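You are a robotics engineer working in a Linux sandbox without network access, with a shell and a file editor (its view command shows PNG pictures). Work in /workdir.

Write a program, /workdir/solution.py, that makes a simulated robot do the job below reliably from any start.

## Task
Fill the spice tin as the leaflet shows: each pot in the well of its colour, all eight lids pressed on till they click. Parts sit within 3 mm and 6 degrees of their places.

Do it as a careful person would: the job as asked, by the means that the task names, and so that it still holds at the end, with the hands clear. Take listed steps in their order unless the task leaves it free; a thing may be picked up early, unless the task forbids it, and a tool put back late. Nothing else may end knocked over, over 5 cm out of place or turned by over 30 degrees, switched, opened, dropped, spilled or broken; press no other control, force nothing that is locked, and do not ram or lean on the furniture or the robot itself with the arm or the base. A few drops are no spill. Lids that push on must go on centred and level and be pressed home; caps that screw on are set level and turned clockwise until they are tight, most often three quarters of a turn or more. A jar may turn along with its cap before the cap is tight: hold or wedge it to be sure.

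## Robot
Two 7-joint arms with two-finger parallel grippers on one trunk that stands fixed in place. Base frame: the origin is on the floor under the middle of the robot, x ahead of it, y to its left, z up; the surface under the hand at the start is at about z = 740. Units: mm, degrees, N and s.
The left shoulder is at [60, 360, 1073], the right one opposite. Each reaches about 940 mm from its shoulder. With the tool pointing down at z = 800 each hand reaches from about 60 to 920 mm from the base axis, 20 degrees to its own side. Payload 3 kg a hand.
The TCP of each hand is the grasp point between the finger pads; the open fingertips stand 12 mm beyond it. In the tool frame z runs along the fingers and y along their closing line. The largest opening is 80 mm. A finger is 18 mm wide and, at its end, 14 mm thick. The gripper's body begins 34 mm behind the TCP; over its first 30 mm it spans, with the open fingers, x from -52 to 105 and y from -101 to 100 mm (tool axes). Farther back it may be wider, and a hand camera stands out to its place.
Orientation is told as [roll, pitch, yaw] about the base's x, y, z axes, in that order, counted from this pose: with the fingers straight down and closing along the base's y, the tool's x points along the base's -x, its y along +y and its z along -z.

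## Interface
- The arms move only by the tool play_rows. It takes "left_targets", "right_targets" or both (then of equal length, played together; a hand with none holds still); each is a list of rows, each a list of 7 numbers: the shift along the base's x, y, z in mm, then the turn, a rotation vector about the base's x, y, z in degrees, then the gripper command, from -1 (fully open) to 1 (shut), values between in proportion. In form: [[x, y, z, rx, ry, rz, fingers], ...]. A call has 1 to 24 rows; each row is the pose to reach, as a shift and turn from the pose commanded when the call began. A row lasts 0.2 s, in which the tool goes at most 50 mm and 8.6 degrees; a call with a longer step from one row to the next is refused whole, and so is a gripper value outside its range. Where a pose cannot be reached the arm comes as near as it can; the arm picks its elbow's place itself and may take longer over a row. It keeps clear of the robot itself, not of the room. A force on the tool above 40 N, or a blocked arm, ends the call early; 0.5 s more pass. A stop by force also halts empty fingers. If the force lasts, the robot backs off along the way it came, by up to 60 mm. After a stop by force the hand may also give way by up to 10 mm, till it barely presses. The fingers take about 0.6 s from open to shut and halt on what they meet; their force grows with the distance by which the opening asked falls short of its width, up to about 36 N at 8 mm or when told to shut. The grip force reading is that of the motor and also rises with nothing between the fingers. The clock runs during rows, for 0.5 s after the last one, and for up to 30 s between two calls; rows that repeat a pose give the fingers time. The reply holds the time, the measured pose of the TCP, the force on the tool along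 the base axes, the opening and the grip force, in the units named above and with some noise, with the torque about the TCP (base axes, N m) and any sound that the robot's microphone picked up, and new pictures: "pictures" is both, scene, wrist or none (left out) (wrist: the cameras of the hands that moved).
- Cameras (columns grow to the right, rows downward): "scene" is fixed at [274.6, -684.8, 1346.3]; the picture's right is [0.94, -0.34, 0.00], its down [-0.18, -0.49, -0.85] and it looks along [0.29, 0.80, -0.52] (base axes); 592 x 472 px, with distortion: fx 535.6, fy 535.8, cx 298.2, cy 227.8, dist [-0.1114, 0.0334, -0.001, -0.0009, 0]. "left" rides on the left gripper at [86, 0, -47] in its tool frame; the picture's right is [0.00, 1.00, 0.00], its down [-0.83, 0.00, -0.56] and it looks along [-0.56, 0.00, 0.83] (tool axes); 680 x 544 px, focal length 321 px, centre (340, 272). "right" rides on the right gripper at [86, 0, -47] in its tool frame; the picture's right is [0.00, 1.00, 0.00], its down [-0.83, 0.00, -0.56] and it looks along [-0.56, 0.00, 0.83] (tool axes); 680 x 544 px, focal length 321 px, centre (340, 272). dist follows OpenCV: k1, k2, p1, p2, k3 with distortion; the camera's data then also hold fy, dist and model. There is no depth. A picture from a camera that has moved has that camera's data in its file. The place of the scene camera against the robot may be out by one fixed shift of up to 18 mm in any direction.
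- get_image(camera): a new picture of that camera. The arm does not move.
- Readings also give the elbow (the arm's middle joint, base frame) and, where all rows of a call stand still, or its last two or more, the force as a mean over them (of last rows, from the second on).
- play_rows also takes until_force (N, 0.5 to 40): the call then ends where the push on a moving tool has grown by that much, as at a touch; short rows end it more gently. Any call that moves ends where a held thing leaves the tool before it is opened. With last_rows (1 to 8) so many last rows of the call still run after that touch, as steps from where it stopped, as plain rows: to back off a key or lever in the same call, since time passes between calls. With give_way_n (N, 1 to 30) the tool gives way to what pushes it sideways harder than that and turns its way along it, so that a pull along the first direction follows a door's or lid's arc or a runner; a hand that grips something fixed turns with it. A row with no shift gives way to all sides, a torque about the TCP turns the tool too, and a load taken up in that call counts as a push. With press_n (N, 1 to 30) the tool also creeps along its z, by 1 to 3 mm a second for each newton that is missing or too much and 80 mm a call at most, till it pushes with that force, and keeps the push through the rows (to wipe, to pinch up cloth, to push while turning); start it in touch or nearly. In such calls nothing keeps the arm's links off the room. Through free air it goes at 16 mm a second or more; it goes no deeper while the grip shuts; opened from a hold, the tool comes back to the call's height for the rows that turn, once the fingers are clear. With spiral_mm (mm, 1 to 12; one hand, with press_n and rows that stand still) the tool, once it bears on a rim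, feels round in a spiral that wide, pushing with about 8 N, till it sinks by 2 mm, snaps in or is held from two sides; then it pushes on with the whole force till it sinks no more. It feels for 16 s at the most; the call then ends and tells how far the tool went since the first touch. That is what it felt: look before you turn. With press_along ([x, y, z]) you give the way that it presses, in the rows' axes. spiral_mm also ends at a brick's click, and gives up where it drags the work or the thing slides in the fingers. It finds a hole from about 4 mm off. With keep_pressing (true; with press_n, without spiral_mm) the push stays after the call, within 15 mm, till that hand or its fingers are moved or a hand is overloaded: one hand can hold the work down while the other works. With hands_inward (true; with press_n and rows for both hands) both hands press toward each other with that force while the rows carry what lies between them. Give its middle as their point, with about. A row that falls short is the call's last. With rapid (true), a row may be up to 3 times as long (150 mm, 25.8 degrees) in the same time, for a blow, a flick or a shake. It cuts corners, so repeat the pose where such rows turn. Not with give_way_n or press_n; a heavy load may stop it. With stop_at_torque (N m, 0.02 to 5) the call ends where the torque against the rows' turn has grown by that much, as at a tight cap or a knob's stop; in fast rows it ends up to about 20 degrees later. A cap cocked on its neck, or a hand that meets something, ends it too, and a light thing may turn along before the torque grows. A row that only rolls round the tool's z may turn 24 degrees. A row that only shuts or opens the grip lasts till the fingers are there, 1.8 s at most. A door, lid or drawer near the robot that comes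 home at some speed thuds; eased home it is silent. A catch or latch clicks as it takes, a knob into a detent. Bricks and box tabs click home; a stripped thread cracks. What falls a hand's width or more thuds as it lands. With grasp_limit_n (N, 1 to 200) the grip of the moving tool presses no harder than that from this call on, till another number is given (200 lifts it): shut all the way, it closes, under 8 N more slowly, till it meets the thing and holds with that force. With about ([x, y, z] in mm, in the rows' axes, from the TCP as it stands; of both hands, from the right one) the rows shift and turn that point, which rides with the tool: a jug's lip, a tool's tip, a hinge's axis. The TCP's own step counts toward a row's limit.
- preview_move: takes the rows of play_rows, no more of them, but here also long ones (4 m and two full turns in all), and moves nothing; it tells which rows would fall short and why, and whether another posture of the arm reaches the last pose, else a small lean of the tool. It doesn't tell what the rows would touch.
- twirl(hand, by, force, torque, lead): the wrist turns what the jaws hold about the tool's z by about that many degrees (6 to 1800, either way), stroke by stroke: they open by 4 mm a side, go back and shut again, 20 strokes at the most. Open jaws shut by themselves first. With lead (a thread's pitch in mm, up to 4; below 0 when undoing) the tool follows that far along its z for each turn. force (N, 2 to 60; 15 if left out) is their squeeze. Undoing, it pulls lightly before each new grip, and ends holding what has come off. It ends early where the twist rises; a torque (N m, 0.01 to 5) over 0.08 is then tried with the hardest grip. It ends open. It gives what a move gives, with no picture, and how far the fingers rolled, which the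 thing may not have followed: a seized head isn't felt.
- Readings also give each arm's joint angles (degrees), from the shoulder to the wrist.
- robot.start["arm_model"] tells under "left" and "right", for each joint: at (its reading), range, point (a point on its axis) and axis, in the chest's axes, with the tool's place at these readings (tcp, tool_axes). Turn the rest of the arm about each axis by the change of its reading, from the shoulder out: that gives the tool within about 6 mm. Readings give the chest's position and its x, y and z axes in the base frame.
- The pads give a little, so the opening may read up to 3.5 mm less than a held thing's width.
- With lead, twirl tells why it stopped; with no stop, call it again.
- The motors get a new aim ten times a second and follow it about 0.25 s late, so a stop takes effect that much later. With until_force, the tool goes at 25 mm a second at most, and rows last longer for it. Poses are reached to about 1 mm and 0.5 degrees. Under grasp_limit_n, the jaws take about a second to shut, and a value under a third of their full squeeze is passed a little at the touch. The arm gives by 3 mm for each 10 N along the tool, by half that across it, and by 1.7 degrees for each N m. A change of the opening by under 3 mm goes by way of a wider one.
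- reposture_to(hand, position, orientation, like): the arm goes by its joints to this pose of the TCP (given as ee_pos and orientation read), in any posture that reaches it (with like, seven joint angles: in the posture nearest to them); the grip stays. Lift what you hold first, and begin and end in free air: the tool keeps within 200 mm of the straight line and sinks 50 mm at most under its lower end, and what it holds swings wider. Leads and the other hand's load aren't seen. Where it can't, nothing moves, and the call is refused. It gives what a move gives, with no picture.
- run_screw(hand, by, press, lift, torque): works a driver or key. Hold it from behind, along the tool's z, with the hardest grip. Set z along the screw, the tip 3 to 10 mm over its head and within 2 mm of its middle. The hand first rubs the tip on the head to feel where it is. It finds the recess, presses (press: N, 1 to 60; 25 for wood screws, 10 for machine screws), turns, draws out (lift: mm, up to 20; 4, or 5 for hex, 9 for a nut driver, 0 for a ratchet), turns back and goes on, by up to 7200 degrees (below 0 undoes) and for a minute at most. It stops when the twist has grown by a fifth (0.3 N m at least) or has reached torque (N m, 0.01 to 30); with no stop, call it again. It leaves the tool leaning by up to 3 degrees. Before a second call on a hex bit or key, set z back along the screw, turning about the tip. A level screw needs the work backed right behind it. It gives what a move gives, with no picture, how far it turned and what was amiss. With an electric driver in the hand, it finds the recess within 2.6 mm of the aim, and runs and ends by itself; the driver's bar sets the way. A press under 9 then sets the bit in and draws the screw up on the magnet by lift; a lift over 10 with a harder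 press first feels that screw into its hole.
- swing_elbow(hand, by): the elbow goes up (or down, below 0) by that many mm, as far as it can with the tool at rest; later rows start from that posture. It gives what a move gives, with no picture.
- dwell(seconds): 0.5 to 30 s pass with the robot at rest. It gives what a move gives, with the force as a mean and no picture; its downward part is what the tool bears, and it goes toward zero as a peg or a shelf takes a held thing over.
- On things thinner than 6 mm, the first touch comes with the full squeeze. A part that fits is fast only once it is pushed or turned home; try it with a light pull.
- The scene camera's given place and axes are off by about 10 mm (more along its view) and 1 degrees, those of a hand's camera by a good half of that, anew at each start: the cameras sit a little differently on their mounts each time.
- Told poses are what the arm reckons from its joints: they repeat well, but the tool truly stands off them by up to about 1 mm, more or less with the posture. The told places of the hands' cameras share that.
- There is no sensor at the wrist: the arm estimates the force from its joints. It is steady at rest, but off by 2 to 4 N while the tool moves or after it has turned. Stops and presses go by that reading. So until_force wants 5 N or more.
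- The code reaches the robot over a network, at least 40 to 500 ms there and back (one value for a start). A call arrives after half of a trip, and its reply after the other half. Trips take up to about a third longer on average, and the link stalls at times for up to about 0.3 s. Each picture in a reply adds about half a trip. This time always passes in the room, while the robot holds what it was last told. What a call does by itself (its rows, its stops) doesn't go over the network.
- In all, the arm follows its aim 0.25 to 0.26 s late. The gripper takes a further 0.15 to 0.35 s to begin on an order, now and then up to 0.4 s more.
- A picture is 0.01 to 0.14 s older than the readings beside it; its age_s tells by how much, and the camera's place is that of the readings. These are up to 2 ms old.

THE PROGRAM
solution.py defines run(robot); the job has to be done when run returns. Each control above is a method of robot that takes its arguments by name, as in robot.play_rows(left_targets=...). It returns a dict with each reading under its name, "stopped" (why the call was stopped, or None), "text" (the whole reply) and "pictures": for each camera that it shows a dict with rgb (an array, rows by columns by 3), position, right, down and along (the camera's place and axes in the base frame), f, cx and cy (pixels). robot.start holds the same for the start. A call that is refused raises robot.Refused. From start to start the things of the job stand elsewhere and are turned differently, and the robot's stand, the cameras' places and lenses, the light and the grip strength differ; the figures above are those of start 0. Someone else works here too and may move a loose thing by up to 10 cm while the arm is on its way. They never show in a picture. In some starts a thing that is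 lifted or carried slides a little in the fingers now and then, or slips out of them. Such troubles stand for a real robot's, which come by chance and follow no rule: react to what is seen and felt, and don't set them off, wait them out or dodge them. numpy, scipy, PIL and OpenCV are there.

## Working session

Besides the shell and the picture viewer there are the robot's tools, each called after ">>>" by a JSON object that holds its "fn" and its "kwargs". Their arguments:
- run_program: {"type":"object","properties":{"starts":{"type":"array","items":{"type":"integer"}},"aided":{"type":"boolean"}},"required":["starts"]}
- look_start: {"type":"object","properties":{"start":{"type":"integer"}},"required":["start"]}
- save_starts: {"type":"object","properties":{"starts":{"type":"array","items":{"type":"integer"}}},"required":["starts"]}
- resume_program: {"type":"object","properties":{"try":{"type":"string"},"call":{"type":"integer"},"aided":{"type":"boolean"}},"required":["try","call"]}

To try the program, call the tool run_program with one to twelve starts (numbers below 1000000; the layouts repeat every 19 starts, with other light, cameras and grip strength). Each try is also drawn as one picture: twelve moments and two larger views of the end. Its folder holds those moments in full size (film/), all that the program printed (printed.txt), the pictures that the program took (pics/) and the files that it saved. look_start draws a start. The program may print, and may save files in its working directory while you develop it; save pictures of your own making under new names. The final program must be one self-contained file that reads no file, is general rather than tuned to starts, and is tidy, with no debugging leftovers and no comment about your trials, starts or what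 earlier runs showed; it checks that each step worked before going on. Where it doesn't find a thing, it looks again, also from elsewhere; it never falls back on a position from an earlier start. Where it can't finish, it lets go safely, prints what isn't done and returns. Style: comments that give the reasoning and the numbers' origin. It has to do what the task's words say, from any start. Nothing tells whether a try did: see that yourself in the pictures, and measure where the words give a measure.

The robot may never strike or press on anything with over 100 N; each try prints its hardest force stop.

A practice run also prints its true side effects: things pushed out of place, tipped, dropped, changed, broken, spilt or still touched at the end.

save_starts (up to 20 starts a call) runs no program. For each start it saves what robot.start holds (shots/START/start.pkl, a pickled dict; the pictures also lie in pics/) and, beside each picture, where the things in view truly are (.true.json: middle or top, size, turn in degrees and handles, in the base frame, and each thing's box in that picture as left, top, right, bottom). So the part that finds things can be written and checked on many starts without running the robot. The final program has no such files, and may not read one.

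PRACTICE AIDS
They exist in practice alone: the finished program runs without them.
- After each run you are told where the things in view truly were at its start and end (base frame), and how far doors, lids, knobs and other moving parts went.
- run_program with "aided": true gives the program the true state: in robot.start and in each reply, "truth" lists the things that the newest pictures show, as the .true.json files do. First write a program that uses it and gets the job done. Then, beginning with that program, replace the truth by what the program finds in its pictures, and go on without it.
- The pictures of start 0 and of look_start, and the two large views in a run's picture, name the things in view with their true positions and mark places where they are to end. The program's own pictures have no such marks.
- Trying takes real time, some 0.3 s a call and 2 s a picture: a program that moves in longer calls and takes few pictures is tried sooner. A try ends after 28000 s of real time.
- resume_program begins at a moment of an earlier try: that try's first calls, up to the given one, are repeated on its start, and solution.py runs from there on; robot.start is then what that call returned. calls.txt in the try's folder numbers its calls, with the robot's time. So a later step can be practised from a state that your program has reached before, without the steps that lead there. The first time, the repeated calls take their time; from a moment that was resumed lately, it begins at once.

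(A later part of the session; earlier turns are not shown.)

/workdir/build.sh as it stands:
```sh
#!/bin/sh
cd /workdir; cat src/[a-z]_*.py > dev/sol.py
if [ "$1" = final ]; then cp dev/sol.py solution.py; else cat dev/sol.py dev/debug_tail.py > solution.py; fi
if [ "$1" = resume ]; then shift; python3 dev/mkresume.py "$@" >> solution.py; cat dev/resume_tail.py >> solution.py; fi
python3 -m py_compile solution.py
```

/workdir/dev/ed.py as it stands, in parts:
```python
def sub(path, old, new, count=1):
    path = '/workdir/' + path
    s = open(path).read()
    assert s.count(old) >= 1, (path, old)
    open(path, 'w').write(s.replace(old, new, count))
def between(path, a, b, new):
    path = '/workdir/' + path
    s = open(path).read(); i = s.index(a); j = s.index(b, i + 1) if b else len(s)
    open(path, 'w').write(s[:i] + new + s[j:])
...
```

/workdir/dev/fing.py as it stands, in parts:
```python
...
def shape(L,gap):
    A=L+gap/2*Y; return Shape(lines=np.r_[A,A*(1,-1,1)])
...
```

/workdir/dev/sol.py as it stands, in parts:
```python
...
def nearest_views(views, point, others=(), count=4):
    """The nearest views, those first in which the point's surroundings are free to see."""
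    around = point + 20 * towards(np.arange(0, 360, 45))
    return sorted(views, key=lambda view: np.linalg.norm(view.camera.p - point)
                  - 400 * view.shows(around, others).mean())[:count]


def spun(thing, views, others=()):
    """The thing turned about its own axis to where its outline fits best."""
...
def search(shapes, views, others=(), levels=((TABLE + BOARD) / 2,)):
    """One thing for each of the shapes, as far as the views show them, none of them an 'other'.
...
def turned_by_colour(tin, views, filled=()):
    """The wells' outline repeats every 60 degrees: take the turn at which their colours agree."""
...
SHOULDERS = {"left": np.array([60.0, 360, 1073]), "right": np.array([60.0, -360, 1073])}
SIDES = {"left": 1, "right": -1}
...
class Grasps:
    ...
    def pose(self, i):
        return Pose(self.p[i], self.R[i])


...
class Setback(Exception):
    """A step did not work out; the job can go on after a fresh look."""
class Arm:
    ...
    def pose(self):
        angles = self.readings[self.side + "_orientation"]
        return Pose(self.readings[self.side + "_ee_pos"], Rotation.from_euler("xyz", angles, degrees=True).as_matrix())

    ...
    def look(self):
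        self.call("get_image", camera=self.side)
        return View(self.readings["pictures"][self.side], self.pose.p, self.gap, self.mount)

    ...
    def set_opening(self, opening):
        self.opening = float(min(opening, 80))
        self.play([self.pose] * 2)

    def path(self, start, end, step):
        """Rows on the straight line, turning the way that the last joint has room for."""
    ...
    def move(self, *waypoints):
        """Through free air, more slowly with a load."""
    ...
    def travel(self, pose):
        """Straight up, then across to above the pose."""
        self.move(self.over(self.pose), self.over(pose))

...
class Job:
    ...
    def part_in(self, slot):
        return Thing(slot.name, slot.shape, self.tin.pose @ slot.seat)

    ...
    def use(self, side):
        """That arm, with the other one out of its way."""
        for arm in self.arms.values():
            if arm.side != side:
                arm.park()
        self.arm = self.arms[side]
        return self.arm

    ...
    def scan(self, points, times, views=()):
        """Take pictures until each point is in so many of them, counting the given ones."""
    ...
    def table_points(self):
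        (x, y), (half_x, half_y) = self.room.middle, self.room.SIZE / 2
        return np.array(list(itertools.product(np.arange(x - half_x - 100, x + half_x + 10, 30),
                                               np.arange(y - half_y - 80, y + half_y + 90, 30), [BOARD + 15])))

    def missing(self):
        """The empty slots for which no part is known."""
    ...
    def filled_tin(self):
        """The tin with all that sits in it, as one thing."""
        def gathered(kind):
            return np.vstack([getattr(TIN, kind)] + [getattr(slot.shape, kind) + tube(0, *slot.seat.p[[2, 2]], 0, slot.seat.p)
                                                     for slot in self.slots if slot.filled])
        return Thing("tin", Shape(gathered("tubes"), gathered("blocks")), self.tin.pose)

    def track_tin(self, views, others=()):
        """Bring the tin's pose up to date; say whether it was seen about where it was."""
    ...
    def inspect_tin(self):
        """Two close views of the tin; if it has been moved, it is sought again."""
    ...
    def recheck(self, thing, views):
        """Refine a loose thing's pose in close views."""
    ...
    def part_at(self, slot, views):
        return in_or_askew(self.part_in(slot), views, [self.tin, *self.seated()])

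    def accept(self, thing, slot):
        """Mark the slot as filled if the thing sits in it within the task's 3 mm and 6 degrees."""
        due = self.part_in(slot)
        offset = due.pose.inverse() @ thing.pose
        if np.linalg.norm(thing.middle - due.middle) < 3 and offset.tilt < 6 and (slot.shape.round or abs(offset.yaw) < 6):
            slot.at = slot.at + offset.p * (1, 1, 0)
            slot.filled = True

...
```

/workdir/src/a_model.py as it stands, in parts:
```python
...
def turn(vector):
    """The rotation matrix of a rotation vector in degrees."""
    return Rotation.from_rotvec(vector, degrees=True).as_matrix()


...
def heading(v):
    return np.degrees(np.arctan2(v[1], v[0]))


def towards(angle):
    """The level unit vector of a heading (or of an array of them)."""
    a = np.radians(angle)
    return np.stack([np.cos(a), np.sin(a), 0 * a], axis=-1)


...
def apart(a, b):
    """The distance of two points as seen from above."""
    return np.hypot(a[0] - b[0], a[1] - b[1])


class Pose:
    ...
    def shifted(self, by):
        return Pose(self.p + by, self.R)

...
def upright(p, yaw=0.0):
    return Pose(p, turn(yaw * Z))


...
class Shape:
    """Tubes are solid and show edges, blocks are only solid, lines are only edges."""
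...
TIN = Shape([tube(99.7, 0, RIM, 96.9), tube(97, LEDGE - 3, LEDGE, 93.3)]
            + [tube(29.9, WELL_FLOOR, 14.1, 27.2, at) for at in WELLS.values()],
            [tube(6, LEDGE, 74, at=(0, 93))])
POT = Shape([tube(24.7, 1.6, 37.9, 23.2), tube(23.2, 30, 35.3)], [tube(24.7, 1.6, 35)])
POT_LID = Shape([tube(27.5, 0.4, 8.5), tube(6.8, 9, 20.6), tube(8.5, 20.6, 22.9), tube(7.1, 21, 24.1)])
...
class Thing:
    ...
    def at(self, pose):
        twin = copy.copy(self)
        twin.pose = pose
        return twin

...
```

```bash
cd /workdir && cat src/f_job.py
```

```text
# ------------------------------------------------------------------------------- the job

# A lid's skirt, and the force with which it is pressed: they were heard to click at 5 and 13 N.
PRESSES = {POT_LID: (6, 14), BIG_LID: (10, 23)}


class Slot:
    """A place for a thing of this name, in the tin or on the part in another slot."""

    def __init__(self, name, shape, at, on=None, label=None):
        self.name, self.shape, self.at, self.on, self.label = name, shape, np.array(at), on, label or name
        self.filled = False

    @property
    def seat(self):
        """The part's pose in the tin's frame."""
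        return self.on.seat.shifted(self.at) if self.on else Pose(self.at)


class Job:
    def __init__(self, robot):
        readings = dict(robot.start)
        self.arms = {side: Arm(robot, side, readings) for side in SIDES}
        self.arm = self.arms["left"]    # the one at work
        self.tin = self.room = None
        self.scans = itertools.count()
        self.slid = np.zeros(3)         # how far the tin has been slid out of the way
        self.loose = []                 # the parts found so far that are neither held nor in their slots
        self.pots = [Slot(name, POT, at + WELL_FLOOR * Z, label=name + " pot") for name, at in WELLS.items()]
        self.lids = [Slot("pot lid", POT_LID, LID_SEAT * Z, pot, pot.label + "'s lid") for pot in self.pots]
        self.plate = Slot("inner plate", PLATE, LEDGE * Z)
        self.measures = [Slot("purple measure", PURPLE, (*PURPLE_RING, PLATE_TOP), self.plate),
                         Slot("steel measure", STEEL, (*STEEL_RING, PLATE_TOP), self.plate)]
        self.big_lid = Slot("big lid", BIG_LID, BIG_LID_SEAT * Z)
        self.slots = [*self.pots, *self.lids, self.plate, *self.measures, self.big_lid]

    # What is where

    def part_in(self, slot):
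        return Thing(slot.name, slot.shape, self.tin.pose @ slot.seat)

    def seated(self):
        return [self.part_in(slot) for slot in self.slots if slot.filled]

    def others(self, thing=None):
        return [other for other in (self.tin, *self.seated(), *self.loose) if other is not thing]

    def use(self, side):
        """That arm, with the other one out of its way."""
        for arm in self.arms.values():
            if arm.side != side:
                arm.park()
        self.arm = self.arms[side]
        return self.arm

    # Looking

    def get_bearings(self):
        """Calibrate both cameras and find tin and board, from high above the table's near edge."""
        views = []
        for spread in (0, 60):
            for side, sign in SIDES.items():
                arm, own = self.use(side), []
                arm.set_opening(80)
                for x, y, z, pitch in ((500, 300, 1120, 10), (560, 240, 1080, 22), (560, 100, 1100, 5)):
                    arm.travel(Pose((x + spread, sign * (y - spread), z), turn(pitch * Y)))
                    own.append(arm.look())
                self.calibrate(arm, own)
                views += own
            for tin in search([TIN], views):
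                self.tin = Thing("tin", TIN, turned_by_colour(tin, nearest_views(views, tin.middle)).pose)
                self.room = Room(views, tin)
                return views
        raise Setback("the tin is not to be seen")

    def calibrate(self, arm, views):
        mount, value = find_mount(views)
        if value < LIKELY:
            raise Setback(f"the {arm.side} camera does not show its fingers")
        arm.mount = mount
        for view in views:
            view.set_mount(mount)

    def scan(self, points, times, views=()):
        """Take pictures until each point is in so many of them, counting the given ones."""
        def sees(view):
            sight = view.camera.p - points
            return view.shows(points, [self.tin]) & (np.linalg.norm(sight, axis=1) < np.minimum(430, 1.5 * sight[:, 2]))

        lacking = np.full(len(points), times) - sum(sees(view) for view in views)
        offset = 25 * towards(137 * next(self.scans))           # no two scans look from the same places
        poses = [Pose(offset + (x, y, 990), turn(yaw * Z) @ turn(pitch * Y))
                 for x in range(480, 841, 60) for y in self.room.middle[1] + np.arange(-420, 421, 70)
                 for yaw, pitch in ((0, 20), (0, 0), (0, -15), (-75, 0), (75, 0))]
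        R, p = np.array([pose.R for pose in poses]), np.array([pose.p for pose in poses])
        options = []
        for side, cost in costs(R, p, np.full(len(p), 80), [self.tin], self.room).items():
            arm = self.arms[side]
            arm.set_opening(80)
            trial = arm.look()
            for i in np.flatnonzero(cost < 2):
                trial.camera = poses[i] @ arm.mount
                options.append((side, poses[i], sees(trial)))
        chosen = []
        while options:
            side, pose, seen = max(options, key=lambda option: lacking.clip(0) @ option[2] / (1 + abs(option[1].yaw) / 300))
            if lacking.clip(0) @ seen < 0.015 * len(points):
                break
            chosen.append((side, pose))
            lacking -= seen
            options = [option for option in options if apart(option[1].p, pose.p) > 1]
        fresh = []
        for side, pose in sorted(chosen, key=lambda entry: (entry[0], entry[1].p[1])):
            self.use(side).travel(pose)
            fresh.append(self.arms[side].look())
        return [*views, *fresh]

    def table_points(self):
        (x, y), (half_x, half_y) = self.room.middle, self.room.SIZE / 2
        return np.array(list(itertools.product(np.arange(x - half_x - 100, x + half_x + 10, 30),
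                                               np.arange(y - half_y - 80, y + half_y + 90, 30), [BOARD + 15])))

    def missing(self):
        """The empty slots for which no part is known."""
        spare, slots = [thing.name for thing in self.loose], []
        for slot in self.slots:
            if not slot.filled:
                if slot.name in spare:
                    spare.remove(slot.name)
                else:
                    slots.append(slot)
        return slots

    def take_stock(self, views, **options):
        """Add the missing parts that these views show: large ones first, as they bear small circles."""
        for large in (True, False):
            slots = [slot for slot in self.missing() if (slot.shape.radius > 90) == large]
            found = search([slot.shape for slot in slots], views, self.others(), **options)
            for thing in found:
                thing.name = next(slot.name for slot in slots if slot.shape is thing.shape)
            name_pots([thing for thing in found if thing.shape is POT],
                      [slot.name for slot in slots if slot.shape is POT], views, self.others())
            self.loose += found

    def find_missing(self, near=None):
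        """Search round where something was last, in the tin too; failing that, the whole table."""
        points = self.table_points()
        for area in ([] if near is None else [points[apart(points.T, near) < 140]]) + [points]:
            if self.missing() and len(area):
                views = self.scan(area, 3)
                self.take_stock(views)
                self.take_stock(views, levels=BOARD + np.array([18, 42, 66, 90]))

    def filled_tin(self):
        """The tin with all that sits in it, as one thing."""
        def gathered(kind):
            return np.vstack([getattr(TIN, kind)] + [getattr(slot.shape, kind) + tube(0, *slot.seat.p[[2, 2]], 0, slot.seat.p)
                                                     for slot in self.slots if slot.filled])
        return Thing("tin", Shape(gathered("tubes"), gathered("blocks")), self.tin.pose)

    def track_tin(self, views, others=()):
        """Bring the tin's pose up to date; say whether it was seen about where it was."""
        views = nearest_views(views, self.tin.middle, count=3)
        seen = fit(self.filled_tin(), views, others, (5, 5, 0.5, 0, 0, 5), widths=(7, 5, 3, 2, 1.5, 1.5))
        if support(seen, views, others) < 0.3:
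            return False
        self.tin.pose = seen.pose
        return True

    def inspect_tin(self):
        """Two close views of the tin; if it has been moved, it is sought again."""
        side = min(SIDES, key=lambda side: apart(self.tin.pose.p, SHOULDERS[side]) - 100 * (side == self.arm.side))
        arm, views = self.use(side), []
        out = heading(self.tin.pose.p - SHOULDERS[side])
        back = max(30, apart(self.tin.pose.p, SHOULDERS[side]) - 770)
        arm.set_opening(80)
        for yaw in (-35, 35):
            arm.travel(upright(self.tin.pose.p - back * towards(out) + 190 * Z, out + yaw))
            views.append(arm.look())
        if not self.track_tin(views):
            points = self.table_points()
            views = self.scan(points[apart(points.T, self.tin.pose.p) < 200], 2, views)
            found = search([self.filled_tin().shape], views)
            if not found:
                raise Setback("the tin is not to be seen")
            if not self.plate.filled:
                filled = [slot.name for slot in self.pots if slot.filled]
                found[0] = turned_by_colour(found[0], nearest_views(views, found[0].middle), filled)
            self.tin.pose = found[0].pose
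        return views

    def recheck(self, thing, views):
        """Refine a loose thing's pose in close views."""
        others = self.others(thing)
        poses = [thing.pose.shifted((dx, dy, 0)) for dx in np.arange(-6, 6.1, 0.75) for dy in np.arange(-6, 6.1, 0.75)]
        seen = fit(best_of(thing, poses, views, others), views, others,
                   FLAT if thing.pose.tilt < 0.1 else (3, 3, 0.2, 0.5, 0.5, 3))
        if support(seen, views, others) < 0.35:
            raise Setback("it is not where it was")
        thing.pose = seen.pose

    def check_load(self):
        """Find the load's pose in the hand from a new picture; return both."""
        arm, view = self.arm, self.arm.look()
        held = in_the_hand(arm.load, view)
        arm.load.pose = view.hand.inverse() @ held.pose
        return view, held

    def part_at(self, slot, views):
        return in_or_askew(self.part_in(slot), views, [self.tin, *self.seated()])

    def accept(self, thing, slot):
        """Mark the slot as filled if the thing sits in it within the task's 3 mm and 6 degrees."""
        due = self.part_in(slot)
        offset = due.pose.inverse() @ thing.pose
        if np.linalg.norm(thing.middle - due.middle) < 3 and offset.tilt < 6 and (slot.shape.round or abs(offset.yaw) < 6):
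            slot.at = slot.at + offset.p * (1, 1, 0)
            slot.filled = True

    # Planning

    def plan(self, thing, slot):
        """The arm, the grasp and, if the slot cannot be served from where the thing is, a stopover."""
        others = self.others(thing)
        here = grasp_costs(thing, others, self.room)
        there = grasp_costs(thing.at(self.tin.pose @ slot.seat), others, self.room, thing.shape is POT)
        cost, side, grasp = best_carry(thing.shape, here, there)
        best = cost, side, grasp, None
        if cost > 10 and all(min(table.min() for table in end.values()) < np.inf for end in (here, there)):
            for pose in self.stopovers(thing):
                between = grasp_costs(thing.at(pose), others, self.room)
                first, side, grasp = best_carry(thing.shape, here, between)
                cost = max(first, best_carry(thing.shape, between, there)[0]) + 4
                if cost < best[0]:
                    best = cost, side, grasp, pose
        return best

    def stopovers(self, thing):
        """A few free, level places for the thing that both arms reach, the handiest first."""
        shape, others = thing.shape, self.others(thing)
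        footprint = shape.points[::5] * (1, 1, 0)
        places = []
        for yaw in (thing.pose.yaw,) if shape.round else range(0, 360, 45):
            options = []
            for x, y in itertools.product(range(420, 760, 20), range(-200, 401, 25)):
                pose = upright((x, y, BOARD), yaw)
                outside = self.room.off_board(pose.apply(footprint))
                if outside.max() > -6:
                    if outside.min() < 20 or outside.max() > 190:
                        continue
                    pose = pose.at_height(TABLE)
                free = min(distance_to(other, pose.apply(footprint)).min() for other in others
                           if other is self.tin or other in self.loose)
                if free > 15:
                    reach = max(apart(pose.p, shoulder) for shoulder in SHOULDERS.values())
                    options.append((max(reach - 680, 0) - 2 * min(free, 100) + 0.1 * apart(pose.p, thing.pose.p), x, y, pose))
            places += [option[-1] for option in sorted(options)[:1]]
        return places

    # Handling

    def pick(self, thing, grasp):
        """Look closely, grip and check the grip. If that fails, the thing counts as missing."""
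        arm, grasps = self.arm, GRASPS[thing.shape]
        hold, width = grasps.pose(grasp), grasps.width[grasp]
        hand = thing.pose @ hold
        gaps = width + np.linspace(WIDE, NARROW, 6)
        free = clearance(np.tile(hand.R, (6, 1, 1)), np.tile(hand.p, (6, 1)), gaps, self.others(), self.room)
        arm.set_opening(gaps[np.argmax(np.minimum(free, 2.5).round(1))])
        way_out = unit(Z - hand.R[2, 1] * hand.R[:, 1])         # as upright as the pads allow
        arm.travel(hand.shifted(90 * way_out))
        self.loose.remove(thing)
        far = arm.look()
        self.recheck(thing, [far])
        if arm.feel_to((thing.pose @ hold).shifted(32 * way_out)) > 3:
            raise Setback("something is in the hand's way")
        near = arm.look()
        self.recheck(thing, [near])
        self.recheck(thing, [near, far])
        if arm.feel_to(thing.pose @ hold, step=3) > 3:
            raise Setback("something is in the hand's way")
        arm.set_opening(0)
        if not -4.5 < arm.gap - width < 2:                      # the pads give by up to 3.5
            raise Setback("the fingers missed it")
        arm.load = thing.at(arm.pose.inverse() @ thing.pose)

    def best_spin(self, goal):
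        """The turn about its own axis with which the load is best brought to the goal."""
        arm = self.arm
        spins = [upright((0, 0, 0), spin) for spin in (ALL_ROUND if arm.load.shape.round else (0,))]
        poses = [goal @ spin @ arm.load.pose.inverse() for spin in spins]
        R, p = np.array([pose.R for pose in poses]), np.array([pose.p for pose in poses])
        cost = costs(R, p, np.full(len(p), arm.gap + NARROW), self.others(), self.room)[arm.side]
        return spins[cost.argmin()] if cost.min() < np.inf else None

    def set_down(self, places):
        """Put the load on the first of the places that suits the way it is held."""
        arm = self.arm
        for place in places:
            spin = self.best_spin(place)
            if spin:
                arm.travel(place @ spin @ arm.load.pose.inverse())
                self.check_load()
                hand = place @ spin @ arm.load.pose.inverse()
                arm.move(arm.over(hand))
                if arm.feel_to(hand.shifted(10 * Z)) < 3:
                    arm.feel_to(hand.shifted(-1 * Z), force=6, step=1.5)
                self.loose.append(arm.let_go().at(place))
                return
        raise Setback("there is no place to put it down")

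    def take_aim(self):
        """Update load and tin from one picture of both; say whether the load has kept its place."""
        before = self.arm.load.pose
        view, held = self.check_load()
        if not held.shape.large and not self.track_tin([view], [held]):
            raise Setback("the tin is not where it was")
        slide = before.inverse() @ self.arm.load.pose
        return np.linalg.norm(slide.p) < 3 and slide.tilt < 4

    def lower_into(self, slot):
        """Aim twice, lower, and press a lid; say whether the part went home."""
        arm = self.arm
        seat = slot.seat.shifted(pot_drop(arm.load.pose.tilt) * Z) if slot.shape is POT else slot.seat
        spin = self.best_spin(self.tin.pose @ seat)
        if not spin:
            raise Setback("it cannot be put in as it is held")

        def aim(above):
            return (self.tin.pose @ seat @ spin @ arm.load.pose.inverse()).shifted(above * Z)

        arm.travel(aim(60))
        if not self.take_aim() or arm.feel_to(aim(24)) > 3 or not self.take_aim():
            return False
        arm.move(aim(20))
        if slot.shape not in PRESSES:
            return arm.feel_to(aim(0), force=7, step=1.5) < 3
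        skirt, force = PRESSES[slot.shape]
        if arm.feel_to(aim(skirt), force=7, step=2) < 3:
            arm.feel_to(aim(-0.8 * force), force, step=1.5)     # the arm gives by some 0.6 mm a newton
        return arm.clicked

    def put_in(self, slot):
        arm = self.arm
        if not any(self.lower_into(slot) for _ in range(3)):
            raise Setback("it did not go home")
        arm.let_go()
        arm.set_opening(80)
        if slot.shape.round:
            views = [arm.look()]
            self.track_tin(views, [self.part_in(slot)])
        else:                           # these have more play, and one view tells their height poorly
            views = self.inspect_tin()
        seen = self.part_at(slot, views)
        if seen:
            self.accept(seen, slot)
        if not slot.filled:
            raise Setback("it is not seen to sit right")

    def room_for(self, thing, slot):
        """The nearest place to which the tin could be slid so that the hand gets at the thing."""
        start, best = self.tin.pose, (np.inf, None)
        for distance, angle in itertools.product((45, 70, 95), (180, 150, 210, 120, 240)):
            if best[0] < distance / 10 + 5:
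                break
            place = start.shifted(distance * towards(angle))
            way = np.linspace(start.p, place.p, 6)[1:]
            if self.room.off_board(place.p) > -101 or any(distance_to(other, way, 100).min() < 4 for other in self.loose):
                continue
            self.tin.pose = place
            cost = self.plan(thing, slot)[0] + distance / 10
            if cost < best[0]:
                best = cost, place.p - start.p
        self.tin.pose = start
        return best[1]

    def slide_tin(self, by):
        """By the knob of the inner plate, which sits inside the wall and keyed to it."""
        plate, riding = self.part_in(self.plate), [self.tin, *self.seated()]
        here = grasp_costs(plate, self.others(), self.room)
        there = grasp_costs(plate.at(plate.pose.shifted(by)),
                            self.loose + [other.at(other.pose.shifted(by)) for other in riding], self.room)
        cost, side, grasp = best_carry(PLATE, here, there)
        if cost == np.inf:
            raise Setback("the tin cannot be slid")
        arm, hold = self.use(side), self.plate.seat @ GRASPS[PLATE].pose(grasp)
        arm.set_opening(32)
        arm.travel((self.tin.pose @ hold).shifted(70 * Z))
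        if not self.track_tin([arm.look()]):
            raise Setback("the tin is not where it was")
        if arm.feel_to(self.tin.pose @ hold) > 3:
            raise Setback("something is in the hand's way")
        arm.set_opening(0)
        start = arm.pose
        arm.feel_to(start.shifted(by), force=20)
        went = (arm.pose.p - start.p) * (1, 1, 0)
        self.tin.pose, self.slid = self.tin.pose.shifted(went), self.slid + went
        arm.set_opening(32)
        arm.move(arm.pose.shifted(70 * Z))
        self.inspect_tin()

    def choose(self, slot):
        """The part for the slot. The lids farthest from the left arm go to the wells nearest the right."""
        things = sorted((thing for thing in self.loose if thing.name == slot.name),
                        key=lambda thing: -apart(thing.pose.p, SHOULDERS["left"]))
        slots = sorted((other for other in self.slots if other.name == slot.name and not other.filled),
                       key=lambda other: apart(self.tin.pose.apply(other.seat.p), SHOULDERS["right"]))
        return things[min(slots.index(slot), len(things) - 1)] if things else None

    def advance(self, slot):
        """One step that brings a part nearer to the slot."""
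        if slot is self.big_lid and np.linalg.norm(self.slid) > 15:
            return self.slide_tin(-self.slid)
        thing = self.choose(slot)
        if not thing:
            raise Setback("it is not to be seen")
        cost, side, grasp, stopover = self.plan(thing, slot)
        if cost > 18 and slot in self.measures:
            by = self.room_for(thing, slot)
            if by is not None:
                return self.slide_tin(by)
        if cost == np.inf:
            self.loose.remove(thing)
            raise Setback("the hand cannot get at it")
        if slot.shape.large and not stopover:                   # once held, it hides the tin
            self.inspect_tin()
        self.use(side)
        self.pick(thing, grasp)
        if stopover:
            self.set_down([stopover])
        else:
            self.put_in(slot)

    def free_hand(self):
        """Put down what is still held, and lift the hand clear."""
        arm = self.arm
        if arm.load:
            self.set_down(self.stopovers(arm.load.at(arm.pose @ arm.load.pose)))
        elif arm.opening == 0:
            arm.set_opening(arm.gap + NARROW)
        arm.move(arm.over(arm.pose))

    def recover(self, slot):
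        """After a setback, find out anew where the tin and the part are."""
        last_seen = self.arm.pose.p
        self.free_hand()
        slot.filled = slot.shape in PRESSES and any(arm.clicked for arm in self.arms.values())
        views = self.inspect_tin()
        if not slot.filled and any(other.name == slot.name for other in self.missing()):
            seen = self.part_at(slot, nearest_views(views, self.tin.middle))
            if seen and slot.shape not in PRESSES:
                self.accept(seen, slot)
            if seen and not slot.filled:
                self.loose.append(seen)
        self.find_missing(last_seen)

    def fill(self, slot):
        for arm in self.arms.values():
            arm.clicked = False
        upset = False
        for _ in range(6):
            try:
                if upset:
                    self.recover(slot)
                upset = False
                if not slot.filled:
                    self.advance(slot)
                if slot.filled:
                    return
            except Setback as setback:
                print(f"{slot.label}: {setback}")
                upset = True
        raise Setback(f"the {slot.label} could not be put in")

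    def survey(self):
        views = self.get_bearings()
        views = self.scan(self.table_points(), 3, views)
        self.track_tin(views)
        self.take_stock(views)
        self.find_missing()

    def work(self):
        """The leaflet's order. Among pots and lids the far ones go first, while the view is free."""
        def far_first(slots):
            return sorted(slots, key=lambda slot: -self.part_in(slot).pose.p[0])

        self.survey()
        for slot in (self.pots[0], *far_first(self.pots[1:]), *far_first(self.lids),
                     self.plate, *self.measures, self.big_lid):
            self.fill(slot)

    def wind_up(self):
        """End with both hands empty and clear, whatever went before."""
        with contextlib.suppress(Setback):
            self.free_hand()
        with contextlib.suppress(Setback):
            if self.arm.load:
                self.arm.feel_to(self.arm.pose.at_height(TABLE), force=6)
                self.arm.let_go()
        for arm in self.arms.values():
            with contextlib.suppress(Setback):
                arm.park()


def run(robot):
    job = Job(robot)
    try:
        job.work()
    except Setback as setback:
        print(f"Stopped: {setback}.")
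    finally:
        job.wind_up()
    undone = [slot.label for slot in job.slots if not slot.filled]
    print("Not done: " + ", ".join(undone) if undone else "The tin is filled and shut.")
```

```bash
cd /workdir && cat dev/debug_tail.py dev/resume_tail.py dev/mkresume.py dev/ed.py dev/dv.py dev/tp.py dev/td.py dev/sum.sh; ls runs | tail -30; df -h /workdir
```

```text
# ---- DEV ONLY ----
import pickle as _pk, time as _time, traceback as _tb
np.set_printoptions(suppress=True, precision=1, linewidth=250)
_LOG = []; _N = [0]; _TRUTH = [None]; _R = [None]
def log(*a):
    with open('log.txt', 'a') as f: print(f"[{_R[0]['time_s'] if _R[0] else 0:.0f}]", *a, file=f)
_MID = {TIN: (0,0,38), PLATE: (0,0,10.3), BIG_LID: (0,0,23.5), POT: (0,0,19), POT_LID: (0,0,12), PURPLE: (34,0,7.4), STEEL: (37,0,5.4)}
def _err(th):
    if not _TRUTH[0]: return ''
    c = th.pose.apply(_MID[th.shape]); key = {TIN:'spice tin',PLATE:'plate',BIG_LID:'big round',POT:' pot',POT_LID:'pot lid',PURPLE:'purple',STEEL:'steel'}[th.shape]
    T = [t for t in _TRUTH[0] if key in t['name'] and np.linalg.norm(c - t['centre']) < 30]
    if not T: return 'err -'
    t = min(T, key=lambda t: np.linalg.norm(c - t['centre']))
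    return f"err {c - t['centre']} tilt {th.pose.tilt:.1f}/{t['tilt']}" + ('' if th.shape.round else f" dyaw {wrap(th.pose.yaw - t['yaw']):.1f}")
def _P(p): return f"{p.p} y{p.yaw:.1f} t{p.tilt:.1f}"
def _look(self):
    self.call('get_image', camera=self.side); reply = self.readings; _TRUTH[0] = reply.get('truth'); _N[0] += 1
    v = View(reply["pictures"][self.side], self.pose.p, self.gap, self.mount); v.n = _N[0]
    pic = dict(reply["pictures"][self.side]); pic['rgb'] = cv2.imencode('.jpg', pic['rgb'], [1, 97, cv2.IMWRITE_JPEG_SAMPLING_FACTOR, cv2.IMWRITE_JPEG_SAMPLING_FACTOR_444])[1]
    J = _JOB[0]; S = lambda t: (t.name, t.pose.p, t.pose.R)
    _pk.dump(dict(pic=pic, tcp=self.pose.p, gap=self.gap, mount=(self.mount.p, self.mount.R), truth=_TRUTH[0], side=self.side,
                  load=S(self.load) if self.load else None, world=[S(t) for t in J.others()] if J.tin else [], room=J.room and J.room.middle, done=[bool(s.filled) for s in J.slots]), open(f'v{_N[0]:03d}.pkl', 'wb'))
    return v
Arm.look = _look
_JOB = [None]
def _wrap(cls, name, before=None, after=None):
    if not hasattr(cls, name): return
    f = getattr(cls, name)
    def g(self, *a, **k):
        if before: before(self, *a, **k)
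        try: r = f(self, *a, **k)
        except Setback as e:
            if not hasattr(e, 'told'): e.told = 1; log('!! SETBACK in', name, str(e)[:150])
            raise
        if after: after(self, r, *a, **k)
        return r
    setattr(cls, name, g)
def _init(self, r, *a): _JOB[0] = self; _R[0] = self.arms['left'].readings
_wrap(Job, '__init__', after=_init)
def _played(self, r, poses, **k):
    R = self.readings
    extra = [l[:110].replace('the force on the tool changed by as much as was asked; the commanded pose now li', 'FORCE') for l in R['text'].split('\n') if not l.startswith(('left_','right_','chest','time_s','left joints','right joints'))]
    if R['left_elbow'][1] > 470 and R['left_ee_pos'][1] < 500: log('!! elbow', R['left_elbow'])
    extra = [e for e in extra if not e.startswith(('stops so', 'hardest'))]
    if extra: log('    play', self.side[0], k, 'left', poses[-1].p - self.pose.p, 'F', R[self.side + '_force'], 'gap', self.gap, extra)
_wrap(Arm, 'play', after=_played)
_wrap(Job, 'recover', before=lambda s, slot: log('!! RECOVER', slot.label, _P(s.arm.pose), s.arm.gap, [l[:150] for l in _R[0]['text'].split('\n') if l.startswith(('heard', 'stopped'))]))
_wrap(Job, 'plan', after=lambda s, r, th, slot: log('PLAN', slot.label, _P(th.pose), f'cost {r[0]:.1f}', r[1], 'lean', GRASPS[th.shape].lean[r[2]], 'w', GRASPS[th.shape].width[r[2]], 'via ' + _P(r[3]) if r[3] else ''))
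_wrap(Job, 'recheck', after=lambda s, r, th, views: log('  recheck', [v.n for v in views], r, f'{support(th, views, s.others(th)):.2f}', _P(th.pose), _err(th)))
_G = [None]; _simplest = simplest
def simplest(g, views, others=()):
    _G[0] = g, [_support(x, views, others) for x in g]; return _simplest(g, views, others)
def _cl(s, r):
    view, h = r; arm = s.arm; log('  load', view.n, ' '.join(f'{x:.2f}' for x in _G[0][1]), arm.load.pose.p, 'axis', np.degrees(arm.load.pose.R[:2, 2]), 'gap', arm.gap, _err(h))
_wrap(Job, 'check_load', after=_cl)
_wrap(Job, 'pick', after=lambda s, r, th, g: log('  picked', s.arm.load.pose.p, np.degrees(s.arm.load.pose.R[:2, 2]), s.arm.gap, np.int32(_R[0][s.arm.side + '_joint angles'])))
_SUP = [0]; _support = support
def support(*a, **k):
    _SUP[0] = _support(*a, **k); return _SUP[0]
_wrap(Job, 'track_tin', after=lambda s, r, views, *a: log('  tin', [v.n for v in views][-3:], r, f'{_SUP[0]:.2f}', _P(s.tin.pose), _err(s.tin)))
_wrap(Job, 'take_stock', after=lambda s, r, views, **k: log('STOCK', views[0].n, views[-1].n, k, 'missing', [x.label for x in s.missing()], [(t.name, _P(t.pose)) for t in s.loose if t.pose.tilt > .1]))
_wrap(Job, 'find_missing', before=lambda s, *a, **k: log('!! FIND', [x.label for x in s.missing()], a))
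def _pa(s, r, slot, views):
    log('  sits', slot.label, [x.n for x in views], *((r.middle - s.part_in(slot).middle, f'tilt {r.pose.tilt:.1f}', np.round(_G[0][1], 2).tolist(), _err(r)) if r else [None]))
_wrap(Job, 'part_at', after=_pa)
_wrap(Job, 'slide_tin', before=lambda s, by: log('SLIDE', by))
_run = run
def run(robot):
    t = _time.process_time()
    try: _run(robot)
    except BaseException: log(_tb.format_exc()); print(_tb.format_exc()[-300:])
    log('END', [s.label for s in _JOB[0].slots if not s.filled], f'cpu {_time.process_time() - t:.0f} pics {_N[0]}')
def _survey(self):
    S = {'tin': TIN, 'pot lid': POT_LID, "inner plate": PLATE, "big lid": BIG_LID, "purple measure": PURPLE, "steel measure": STEEL}
    W = [Thing(t[0], S.get(t[0], POT), Pose(t[1], np.array(t[2]))) for t in _RESUME['world']]
    self.tin = W.pop(0); self.tin_home = np.array(_RESUME['mounts']['home'])
    for slot, done in zip(self.slots, _RESUME['done']):
        if done: slot.filled = bool(W.pop(0))
    self.loose = W
    self.room = Room.__new__(Room); self.room.middle = np.array(_RESUME['room'])
    for side, arm in self.arms.items():
        arm.mount = Pose(_RESUME['mounts'][side][0], np.array(_RESUME['mounts'][side][1])); arm.opening = min(80, arm.gap)
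Job.survey = _survey
import sys, pickle, glob, base64
run, n = sys.argv[1], int(sys.argv[2])
mounts = {}
for f in sorted(glob.glob(f'/workdir/runs/{run}/v*.pkl'))[:n]:
    d = pickle.load(open(f, 'rb')); mounts[d['side']] = d['mount']
    if d['world'] and 'home' not in mounts: mounts['home'] = d['world'][0][1]
L = lambda x: [L(y) for y in x] if isinstance(x, (list, tuple)) else x.tolist() if hasattr(x, 'tolist') else x
room = d.get('room')
if room is None: room = [float(x) for x in sys.argv[3:5]]
print('_RESUME =', repr(dict(mounts={k: L(v) for k, v in mounts.items()}, world=L(d['world']), done=d['done'], room=L(room))))
calls = [l.split()[0] for l in open(f'/workdir/runs/{run}/calls.txt') if 'get_image' in l]
print('resume at call', calls[n - 1], 'load', d['load'] and d['load'][0], file=sys.stderr)
def sub(path, old, new, count=1):
    path = '/workdir/' + path
    s = open(path).read()
    assert s.count(old) >= 1, (path, old)
    open(path, 'w').write(s.replace(old, new, count))
def between(path, a, b, new):
    path = '/workdir/' + path
    s = open(path).read(); i = s.index(a); j = s.index(b, i + 1) if b else len(s)
    open(path, 'w').write(s[:i] + new + s[j:])
M, V, F, P, A, J, D = 'src/a_model.py', 'src/b_vision.py', 'src/c_find.py', 'src/d_plan.py', 'src/e_arm.py', 'src/f_job.py', 'dev/debug_tail.py'
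import sys; sys.path.insert(0,'/workdir/dev')
from sol import *
import pickle
from PIL import Image
np.set_printoptions(suppress=True,linewidth=200,precision=2)
def raw(s,n): return pickle.load(open(f'/workdir/data/{s}/{n}.pkl','rb'))
def load(s,n,mount=NOMINAL_MOUNT):
    d=raw(s,n); v=View(d['pic'],d['pose'][0],d.get('gap',80),mount); v.truth=d['truth']; return v
def draw(v,things,c=None,hw=60,size=450,others=(),flip=True,dots=True,txt=''):
    if c is None: uv=np.array([340,272.]); k=size/680
    else: uv=v.project(np.array(c,float)); k=size/2/(hw*v.focal/v.camera.local(c)[2])
    s=-k if flip else k
    M=np.array([[s,0,size/2-s*uv[0]],[0,s,size/2-s*uv[1]]])
    im=cv2.warpAffine(v.rgb,M,(size,size),flags=cv2.INTER_CUBIC); im=(255*(im/255.)**.75).astype(np.uint8)
    for j,t in enumerate(things if dots else []):
        P=outline(t,v,[o for o in others if o is not t])[0]
        if len(P):
          for q in v.project(t.pose.apply(P))@M[:,:2].T+M[:,2]:
            cv2.circle(im,(int(q[0]*4),int(q[1]*4)),4,[(255,0,0),(0,255,0),(0,255,255),(255,0,255),(255,255,0),(0,0,255)][j%6],-1,cv2.LINE_AA,2)
    if txt: cv2.putText(im,txt,(4,16),0,.5,(255,255,0))
    return im
def tile(T,cols,out='/tmp/a.png'):
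    T=list(T)
    while len(T)%cols: T.append(T[0]*0)
    Image.fromarray(np.vstack([np.hstack(T[i:i+cols]) for i in range(0,len(T),cols)])).save(out)
def mload(s,n):
    return load(s,n,Pose(*pickle.load(open('/workdir/dev/mounts.pkl','rb'))[s,raw(s,n)['hand'][0]]))
SURVEY=[f's{h}{i}' for h in 'lr' for i in range(6)]+['hl','hr']
def truths(s):
    T={}
    for n in SURVEY+['t0','t1','t2']:
        for t in raw(s,n)['truth']: T[t['name'],round(t['centre'][0]/1),round(t['centre'][1]/1)]=t
    U=[]
    for t in T.values():
        if not any(u['name']==t['name'] and apart(u['centre'],t['centre'])<5 for u in U): U.append(t)
    return U
SHAPES={'tin':TIN,'pot lid':POT_LID,'inner plate':PLATE,'big lid':BIG_LID,'purple measure':PURPLE,'steel measure':STEEL}
def mk(t): return Thing(t[0],SHAPES.get(t[0],POT),Pose(t[1],t[2]))
def rv(run,n):
    import glob
    d=pickle.load(open(f'/workdir/runs/{run}/v{n:03d}.pkl','rb')); pic=dict(d['pic']); pic['rgb']=cv2.imdecode(pic['rgb'],1)
    v=View(pic,d['tcp'],d['gap'],Pose(*d['mount'])); v.truth=d['truth']; v.n=n; v.run=run; v.side=d['side']
    v.load=mk(d['load']) if d['load'] else None; v.world=[mk(t) for t in d['world']]; v.done=d['done']
    v.held=v.load.at(v.hand@v.load.pose) if v.load else None
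    return v
import time; t0=time.time()
from dv import *
print('import',time.time()-t0,len(FINGER_POINTS),len(BODY_POINTS))
from td import SH
def world(s):
    vs=[mload(s,n) for n in SURVEY]; F=[Thing(n,SH[n],Pose(p,R)) for n,p,R,q in pickle.load(open(f'found{s}.pkl','rb'))]; tr=truths(s)
    F[0]=tin=turned_by_colour(F[0],nearest_views(vs,F[0].middle)); room=Room(vs[-2:],tin)
    pots=[f for f in F if f.shape is POT]; name_pots(pots,list(WELLS),vs,F)
    for t in tr:
        if t['name'].endswith(' pot'): assert min(pots,key=lambda f:apart(f.pose.p,t['centre'])).name==t['name'][:-4]
        if 'tin' in t['name']: assert abs(wrap(t['yaw']-tin.pose.yaw))<1.5
    if s==29: F.append(Thing('steel',STEEL,upright((913,239,752),87)))
    return F,room
def one(s):
    F,room=world(s); tin=F[0]; o=f'{s} {room.middle} {room.left_end-room.middle[1]} '; t0=time.time()
    def go(th,goal,w=False):
        nonlocal o
        oth=[f for f in F if f is not th]; a=grasp_costs(th,oth,room); b=grasp_costs(th.at(goal),oth,room,w); c,side,i=best_carry(th.shape,a,b); G=GRASPS[th.shape]
        if c>7.5: o+=f'| {th.name} {c:.0f}'+(f'{side[0]}{G.lean[i]}w{G.width[i]:.0f} ' if c<1e9 else ' '+'/'.join(''.join(k[0] for k in x if x[k].min()<1e9) for x in (a,b))+' ')
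        th.pose=goal
    N={f.name:f for f in F}; order=['salt']+sorted(list(WELLS)[1:],key=lambda n:-tin.pose.apply(WELLS[n])[0])
    for n in order: go(N[n],tin.pose@Pose(WELLS[n]+4*Z),True)
    for n,l in zip(sorted(order,key=lambda n:tin.pose.apply(WELLS[n])[1]),sorted([f for f in F if f.name=='lid'],key=lambda f:f.pose.p[1])): go(l,tin.pose@Pose(WELLS[n]+36*Z))
    go(N['plate'],tin.pose@Pose(62*Z))
    for n,r in(('purple',PURPLE_RING),('steel',STEEL_RING)): go(N[n],tin.pose@Pose((*r,65.6)))
    go(N['big'],tin.pose@Pose(66*Z))
    return o+f'{time.time()-t0:.0f}s'
if __name__=='__main__':
    from multiprocessing import Pool
    for o in Pool(2).imap(one,[int(a) for a in sys.argv[1:]] or range(19,38)): print(o,flush=True)
from dv import *
import time
cv2.setNumThreads(1)
KIND={'round spice tin':'tin','notched inner plate':'plate','big round lid':'big','purple measure':'purple','small steel measure':'steel','pot lid':'lid'}
SH=dict(tin=TIN,plate=PLATE,big=BIG_LID,pot=POT,lid=POT_LID,purple=PURPLE,steel=STEEL)
MID=dict(tin=(0,0,38),plate=(0,0,10.3),big=(0,0,23.5),pot=(0,0,19),lid=(0,0,12),purple=(34,0,7.4),steel=(37,0,5.4))
def one(s):
  vs=[mload(s,n) for n in SURVEY]; others=[]; o=f'{s} '; t=time.time(); out=[]
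  F=search([TIN,PLATE,BIG_LID],vs); F+=search([POT]*7+[POT_LID]*7+[PURPLE,STEEL],vs,F)
  for name,sh in SH.items():
    Q=[]
    for th in F:
      if th.shape is sh:
        oth=[x for x in F if x is not th]; q=support(th,nearest_views(vs,th.middle,oth),oth); Q.append(q); out.append((name,th.pose.p,th.pose.R,q))
    if sh.radius<90: o+=f'{name}{len(Q)} {min(Q+[9]):.2f} '
  for tr in truths(s):
    k=KIND.get(tr['name'],'pot' if tr['name'].endswith('pot') else None)
    if k:
        e,tl=min([(999,0)]+[(np.linalg.norm(Pose(p,R).apply(MID[k])-tr['centre']),Pose(p,R).tilt) for n,p,R,q in out if n==k])
        if e>2.6 or abs(tl-tr['tilt'])>2.5: o+=f"\n   !{tr['name']} {tr['centre']} {e:.1f} tilt {tl:.1f}/{tr['tilt']}"
  pickle.dump(out,open(f'found{s}.pkl','wb'))
  return o+f' {time.time()-t:.0f}s'
if __name__=='__main__':
    from multiprocessing import Pool
    for o in Pool(2).imap(one,[int(a) for a in sys.argv[1:]] or range(19,38)): print(o,flush=True)
for r in /workdir/runs/$1*; do echo == $(basename $r); grep -E "!!|END|SLIDE|Error|reach" $r/log.txt | grep -v "FIND \[\]" | cut -c1-${2:-150} | head -${3:-14}; done
008_start30
008_start31
008_start32
008_start33
008_start34
008_start35
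008_start36
008_start37
009_start12
010_start10
011_start0
011_start12
012_start0
012_start12
013_start0
014_start0
015_start39
015_start43
015_start46
015_start48
015_start49
015_start51
016_start39
016_start43
016_start44
016_start46
016_start47
016_start48
016_start52
016_start56
Filesystem      Size  Used Avail Use% Mounted on
/dev/vda        252G  4.1G   78G   6% /
```

View /workdir/start0/pics/000_scene.png

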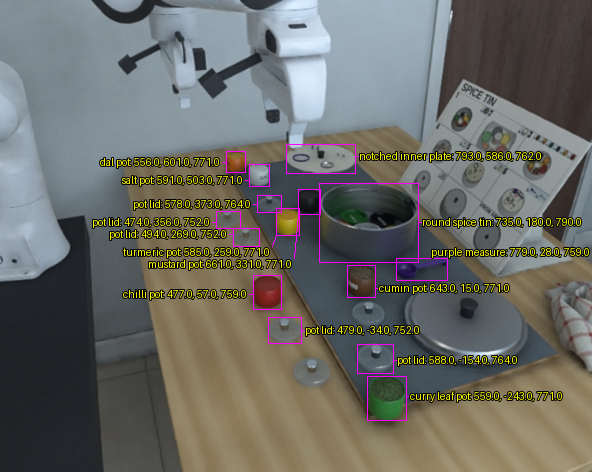

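```bash
cd /workdir && cat > /tmp/e.py <<'EOF'
import sys; sys.path.insert(0,'dev')
from ed import *
between(J, '    def inspect_tin(self):', '    def recheck(', '''    def views_of_tin(self):
        """Two close views of the tin, from either side."""
        side = min(SIDES, key=lambda side: apart(self.tin.pose.p, SHOULDERS[side]) - 100 * (side == self.arm.side))
        arm, views = self.use(side), []
        out = heading(self.tin.pose.p - SHOULDERS[side])
        back = max(30, apart(self.tin.pose.p, SHOULDERS[side]) - 770)
        arm.set_opening(80)
        for yaw in (-35, 35):
            arm.travel(upright(self.tin.pose.p - back * towards(out) + 190 * Z, out + yaw))
            views.append(arm.look())
        return views

    def locate_tin(self, views):
        """Track the tin in these views; if it has been moved, seek its wall and then its turn."""
        covered = any(thing.shape.large and apart(thing.pose.p, self.tin.pose.p) < 100 for thing in self.loose)
        if self.track_tin(views, self.loose) or covered:
            return
        points = self.table_points()
        views = self.scan(points[apart(points.T, self.tin.pose.p) < 200], 2, views)
        for wall in search([TIN_WALL], views, self.loose):
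            views = nearest_views(views, wall.middle)
            tin = spun(self.filled_tin().at(upright(wall.pose.p)), views)
            if not self.plate.filled:
                tin = turned_by_colour(tin, views, [slot.name for slot in self.pots if slot.filled])
            self.tin.pose = tin.pose
        if not self.track_tin(views, self.loose):
            raise Setback("the tin is not to be seen")

''')
sub(M, 'POT = Shape(', 'TIN_WALL = Shape(TIN.tubes[:1])\nPOT = Shape(')
sub(J, '''    def part_at(self, slot, views):
''', '''    def part_at(self, slot, views):
        """The part that the views show in or on the slot, or None."""
        self.track_tin(views, [self.part_in(slot)])
''')
between(J, '''        if slot.shape.round:
            views = [arm.look()]''', '''        if seen:
            self.accept(seen, slot)
        if not slot.filled:
            raise''', '''        # Plate and measures have more play, and one view tells their height poorly.
        seen = self.part_at(slot, [arm.look()] if slot.shape.round else self.views_of_tin())
''')
sub(J, '''        arm.move(arm.pose.shifted(70 * Z))
        self.inspect_tin()''', '''        arm.move(arm.pose.shifted(70 * Z))
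        self.locate_tin(self.views_of_tin())''')
sub(J, '''# once held, it hides the tin
            self.inspect_tin()''', '''# once held, it hides the tin
            self.locate_tin(self.views_of_tin())''')
sub(J, '''        views = self.inspect_tin()
        if not slot.filled and any(other.name == slot.name for other in self.missing()):
            seen = self.part_at(slot, nearest_views(views, self.tin.middle))''', '''        views = self.views_of_tin()
        if not slot.shape.large:
            self.locate_tin(views)
        if not slot.filled and any(other.name == slot.name for other in self.missing()):
            seen = self.part_at(slot, views)''')
sub(J, 'for _ in range(6):\n            try:', 'for _ in range(9):\n            try:')
EOF
python3 /tmp/e.py && ./build.sh && grep -n inspect_tin src/*.py; cd dev && time python3 td.py
```

```text
19 pot7 0.64 lid7 0.61 purple1 0.82 steel1 0.76  27s
20 pot7 0.66 lid7 0.64 purple1 0.85 steel1 0.81  23s
21 pot7 0.69 lid7 0.59 purple1 0.83 steel1 0.84  23s
22 pot7 0.67 lid7 0.65 purple1 0.84 steel1 0.78  25s
23 pot7 0.71 lid7 0.65 purple1 0.81 steel1 0.82  16s
24 pot7 0.68 lid7 0.62 purple1 0.85 steel1 0.81  22s
25 pot7 0.73 lid7 0.68 purple1 0.86 steel1 0.82 
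   !curry leaf pot [510.0, -128.0, 765.0] 0.9 tilt 14.4/17 20s
26 pot7 0.61 lid7 0.61 purple1 0.82 steel1 0.73  23s
27 pot7 0.73 lid7 0.63 purple1 0.80 steel1 0.75  16s
28 pot7 0.72 lid7 0.64 purple1 0.84 steel1 0.79  16s
29 pot7 0.70 lid7 0.65 purple1 0.78 steel0 9.00 
   !small steel measure [915.0, 276.0, 757.0] 999.0 tilt 0.0/0 32s
30 pot7 0.72 lid7 0.66 purple1 0.83 steel1 0.75  16s
31 pot7 0.68 lid7 0.64 purple1 0.79 steel1 0.79  23s
32 pot7 0.70 lid7 0.69 purple1 0.77 steel1 0.81  23s
33 pot7 0.60 lid7 0.61 purple1 0.84 steel1 0.76  25s
34 pot7 0.67 lid7 0.65 purple1 0.85 steel1 0.81  25s
35 pot7 0.70 lid7 0.64 purple1 0.81 steel1 0.80  17s
36 pot7 0.65 lid7 0.64 purple1 0.82 steel1 0.74  25s
37 pot7 0.70 lid7 0.68 purple1 0.80 steel1 0.74  25s
real	3m41.461s
user	7m1.216s
sys	0m1.846s
```

```bash
cd /workdir && grep -E "PLAN|!!" runs/016_start48/log.txt | cut -c1-200 | head -20; echo; grep -E "PLAN|!!" runs/015_start48/log.txt | cut -c1-200 | head -12; echo;  grep -E "PLAN|!!|STOCK" runs/016_start52/log.txt | cut -c1-300 | head -12
```

```text
[95] !! FIND [] ()
[95] PLAN salt pot [645.6 515.8 752. ] y-0.0 t0.0 cost 1.5 left lean 0 w 50.0 
[172] PLAN mustard pot [524.9 256.7 740. ] y-0.0 t0.0 cost 3.5 left lean -5 w 50.0 
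[211] PLAN turmeric pot [527.1 416.1 740. ] y-0.0 t0.0 cost 5.2 left lean -5 w 50.0 
[250] PLAN curry leaf pot [ 739.7 -247.6  740. ] y0.0 t0.0 cost inf left lean -25 w 50.0 
[250] !! RECOVER curry leaf pot [840.  197.2 875.7] y-30.3 t4.6 80.0 []
[261] !! FIND ['curry leaf pot'] (array([840. , 197.2, 875.7]),)
[304] PLAN curry leaf pot [ 738.6 -246.7  740. ] y-0.0 t0.0 cost inf left lean -25 w 50.0 
[304] !! RECOVER curry leaf pot [821.2 -34.3 990. ] y0.1 t14.9 80.0 []
[326] !! FIND ['curry leaf pot'] (array([821.2, -34.3, 990. ]),)
[351] PLAN curry leaf pot [ 739.2 -247.5  740. ] y-0.0 t0.0 cost inf left lean -25 w 50.0 
[351] !! RECOVER curry leaf pot [722.  -76.4 988.9] y-0.1 t0.2 80.0 []
[373] !! FIND ['curry leaf pot'] (array([722. , -76.4, 988.9]),)
[396] PLAN curry leaf pot [ 740.  -248.1  740. ] y-0.0 t0.0 cost inf left lean -25 w 50.0 
[396] !! RECOVER curry leaf pot [ 675.4 -171.6  989.7] y0.0 t0.1 80.0 []
[413] !! FIND ['curry leaf pot'] (array([ 675.4, -171.6,  989.7]),)
[428] !! elbow [-127.9, 482.0, 1310.9]
[436] PLAN curry leaf pot [ 739.8 -247.7  740. ] y0.0 t0.0 cost inf left lean -25 w 50.0 
[436] !! RECOVER curry leaf pot [ 694.6 -194.4  990.7] y-0.1 t19.6 80.0 []
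[453] !! FIND ['curry leaf pot'] (array([ 694.6, -194.4,  990.7]),)

[95] !! FIND [] ()
[95] PLAN salt pot [645.5 515.9 752. ] y0.0 t0.0 cost 1.5 left lean 0 w 50.0 
[165] PLAN mustard pot [524.8 256.7 740. ] y0.0 t0.0 cost 3.5 left lean -5 w 50.0 
[203] PLAN turmeric pot [526.7 416.1 740. ] y-0.0 t0.0 cost 5.6 left lean -5 w 50.0 
[244] PLAN curry leaf pot [ 739.7 -247.7  740. ] y-0.0 t0.0 cost 7.7 right lean 0 w 50.0 via [ 440. -200.  740.] y-0.0 t0.0
[288] PLAN curry leaf pot [ 440. -200.  740.] y-0.0 t0.0 cost 3.7 left lean 5 w 50.0 
[336] PLAN chilli pot [548.2 -36.  740. ] y-0.0 t0.0 cost 3.9 left lean -5 w 50.0 
[358] !! SETBACK in play it slipped out of the fingers
[358] !! RECOVER chilli pot [676.   72.8 878. ] y-69.1 t4.7 0.0 ['stopped in row 12 (left hand): the held thing left the tool; the commanded pose is now the measured one']
[370] !! FIND [] (array([676. ,  72.8, 878. ]),)
[370] PLAN chilli pot [784.7 170.2 754.6] y-90.3 t19.7 cost inf left lean -25 w 50.0 
[370] !! RECOVER chilli pot [755.9 235.3 941.9] y25.1 t0.4 80.0 []

[93] STOCK 1 22 {} missing [] [('salt', '[893.2 298.5 761.8] y0.6 t12.2'), ('pot lid', '[461.8 268.4 746.2] y-0.9 t13.3')]
[93] !! FIND [] ()
[93] PLAN salt pot [893.2 298.5 761.8] y0.6 t12.2 cost inf left lean -25 w 50.0 
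[93] !! RECOVER salt pot [685.  -30.1 990.9] y-0.1 t19.7 80.1 []
[141] !! FIND ['salt pot'] (array([685. , -30.1, 990.9]),)
[166] STOCK 27 31 {} missing ['salt pot'] [('pot lid', '[461.8 268.4 746.2] y-0.9 t13.3')]
[166] STOCK 27 31 {'levels': array([770., 794., 818., 842.])} missing ['salt pot'] [('pot lid', '[461.8 268.4 746.2] y-0.9 t13.3')]
[242] STOCK 34 47 {} missing [] [('pot lid', '[461.8 268.4 746.2] y-0.9 t13.3')]
[242] STOCK 34 47 {'levels': array([770., 794., 818., 842.])} missing [] [('pot lid', '[461.8 268.4 746.2] y-0.9 t13.3')]
[242] PLAN salt pot [538.8 651.5 740. ] y0.0 t0.0 cost 1.5 left lean 0 w 50.0 
[297] PLAN turmeric pot [437.9 493.3 740. ] y0.0 t0.0 cost 3.4 left lean -5 w 50.0 
[337] PLAN mustard pot [611.7 330.5 752. ] y0.0 t0.0 cost 5.3 left lean -5 w 50.0 
```

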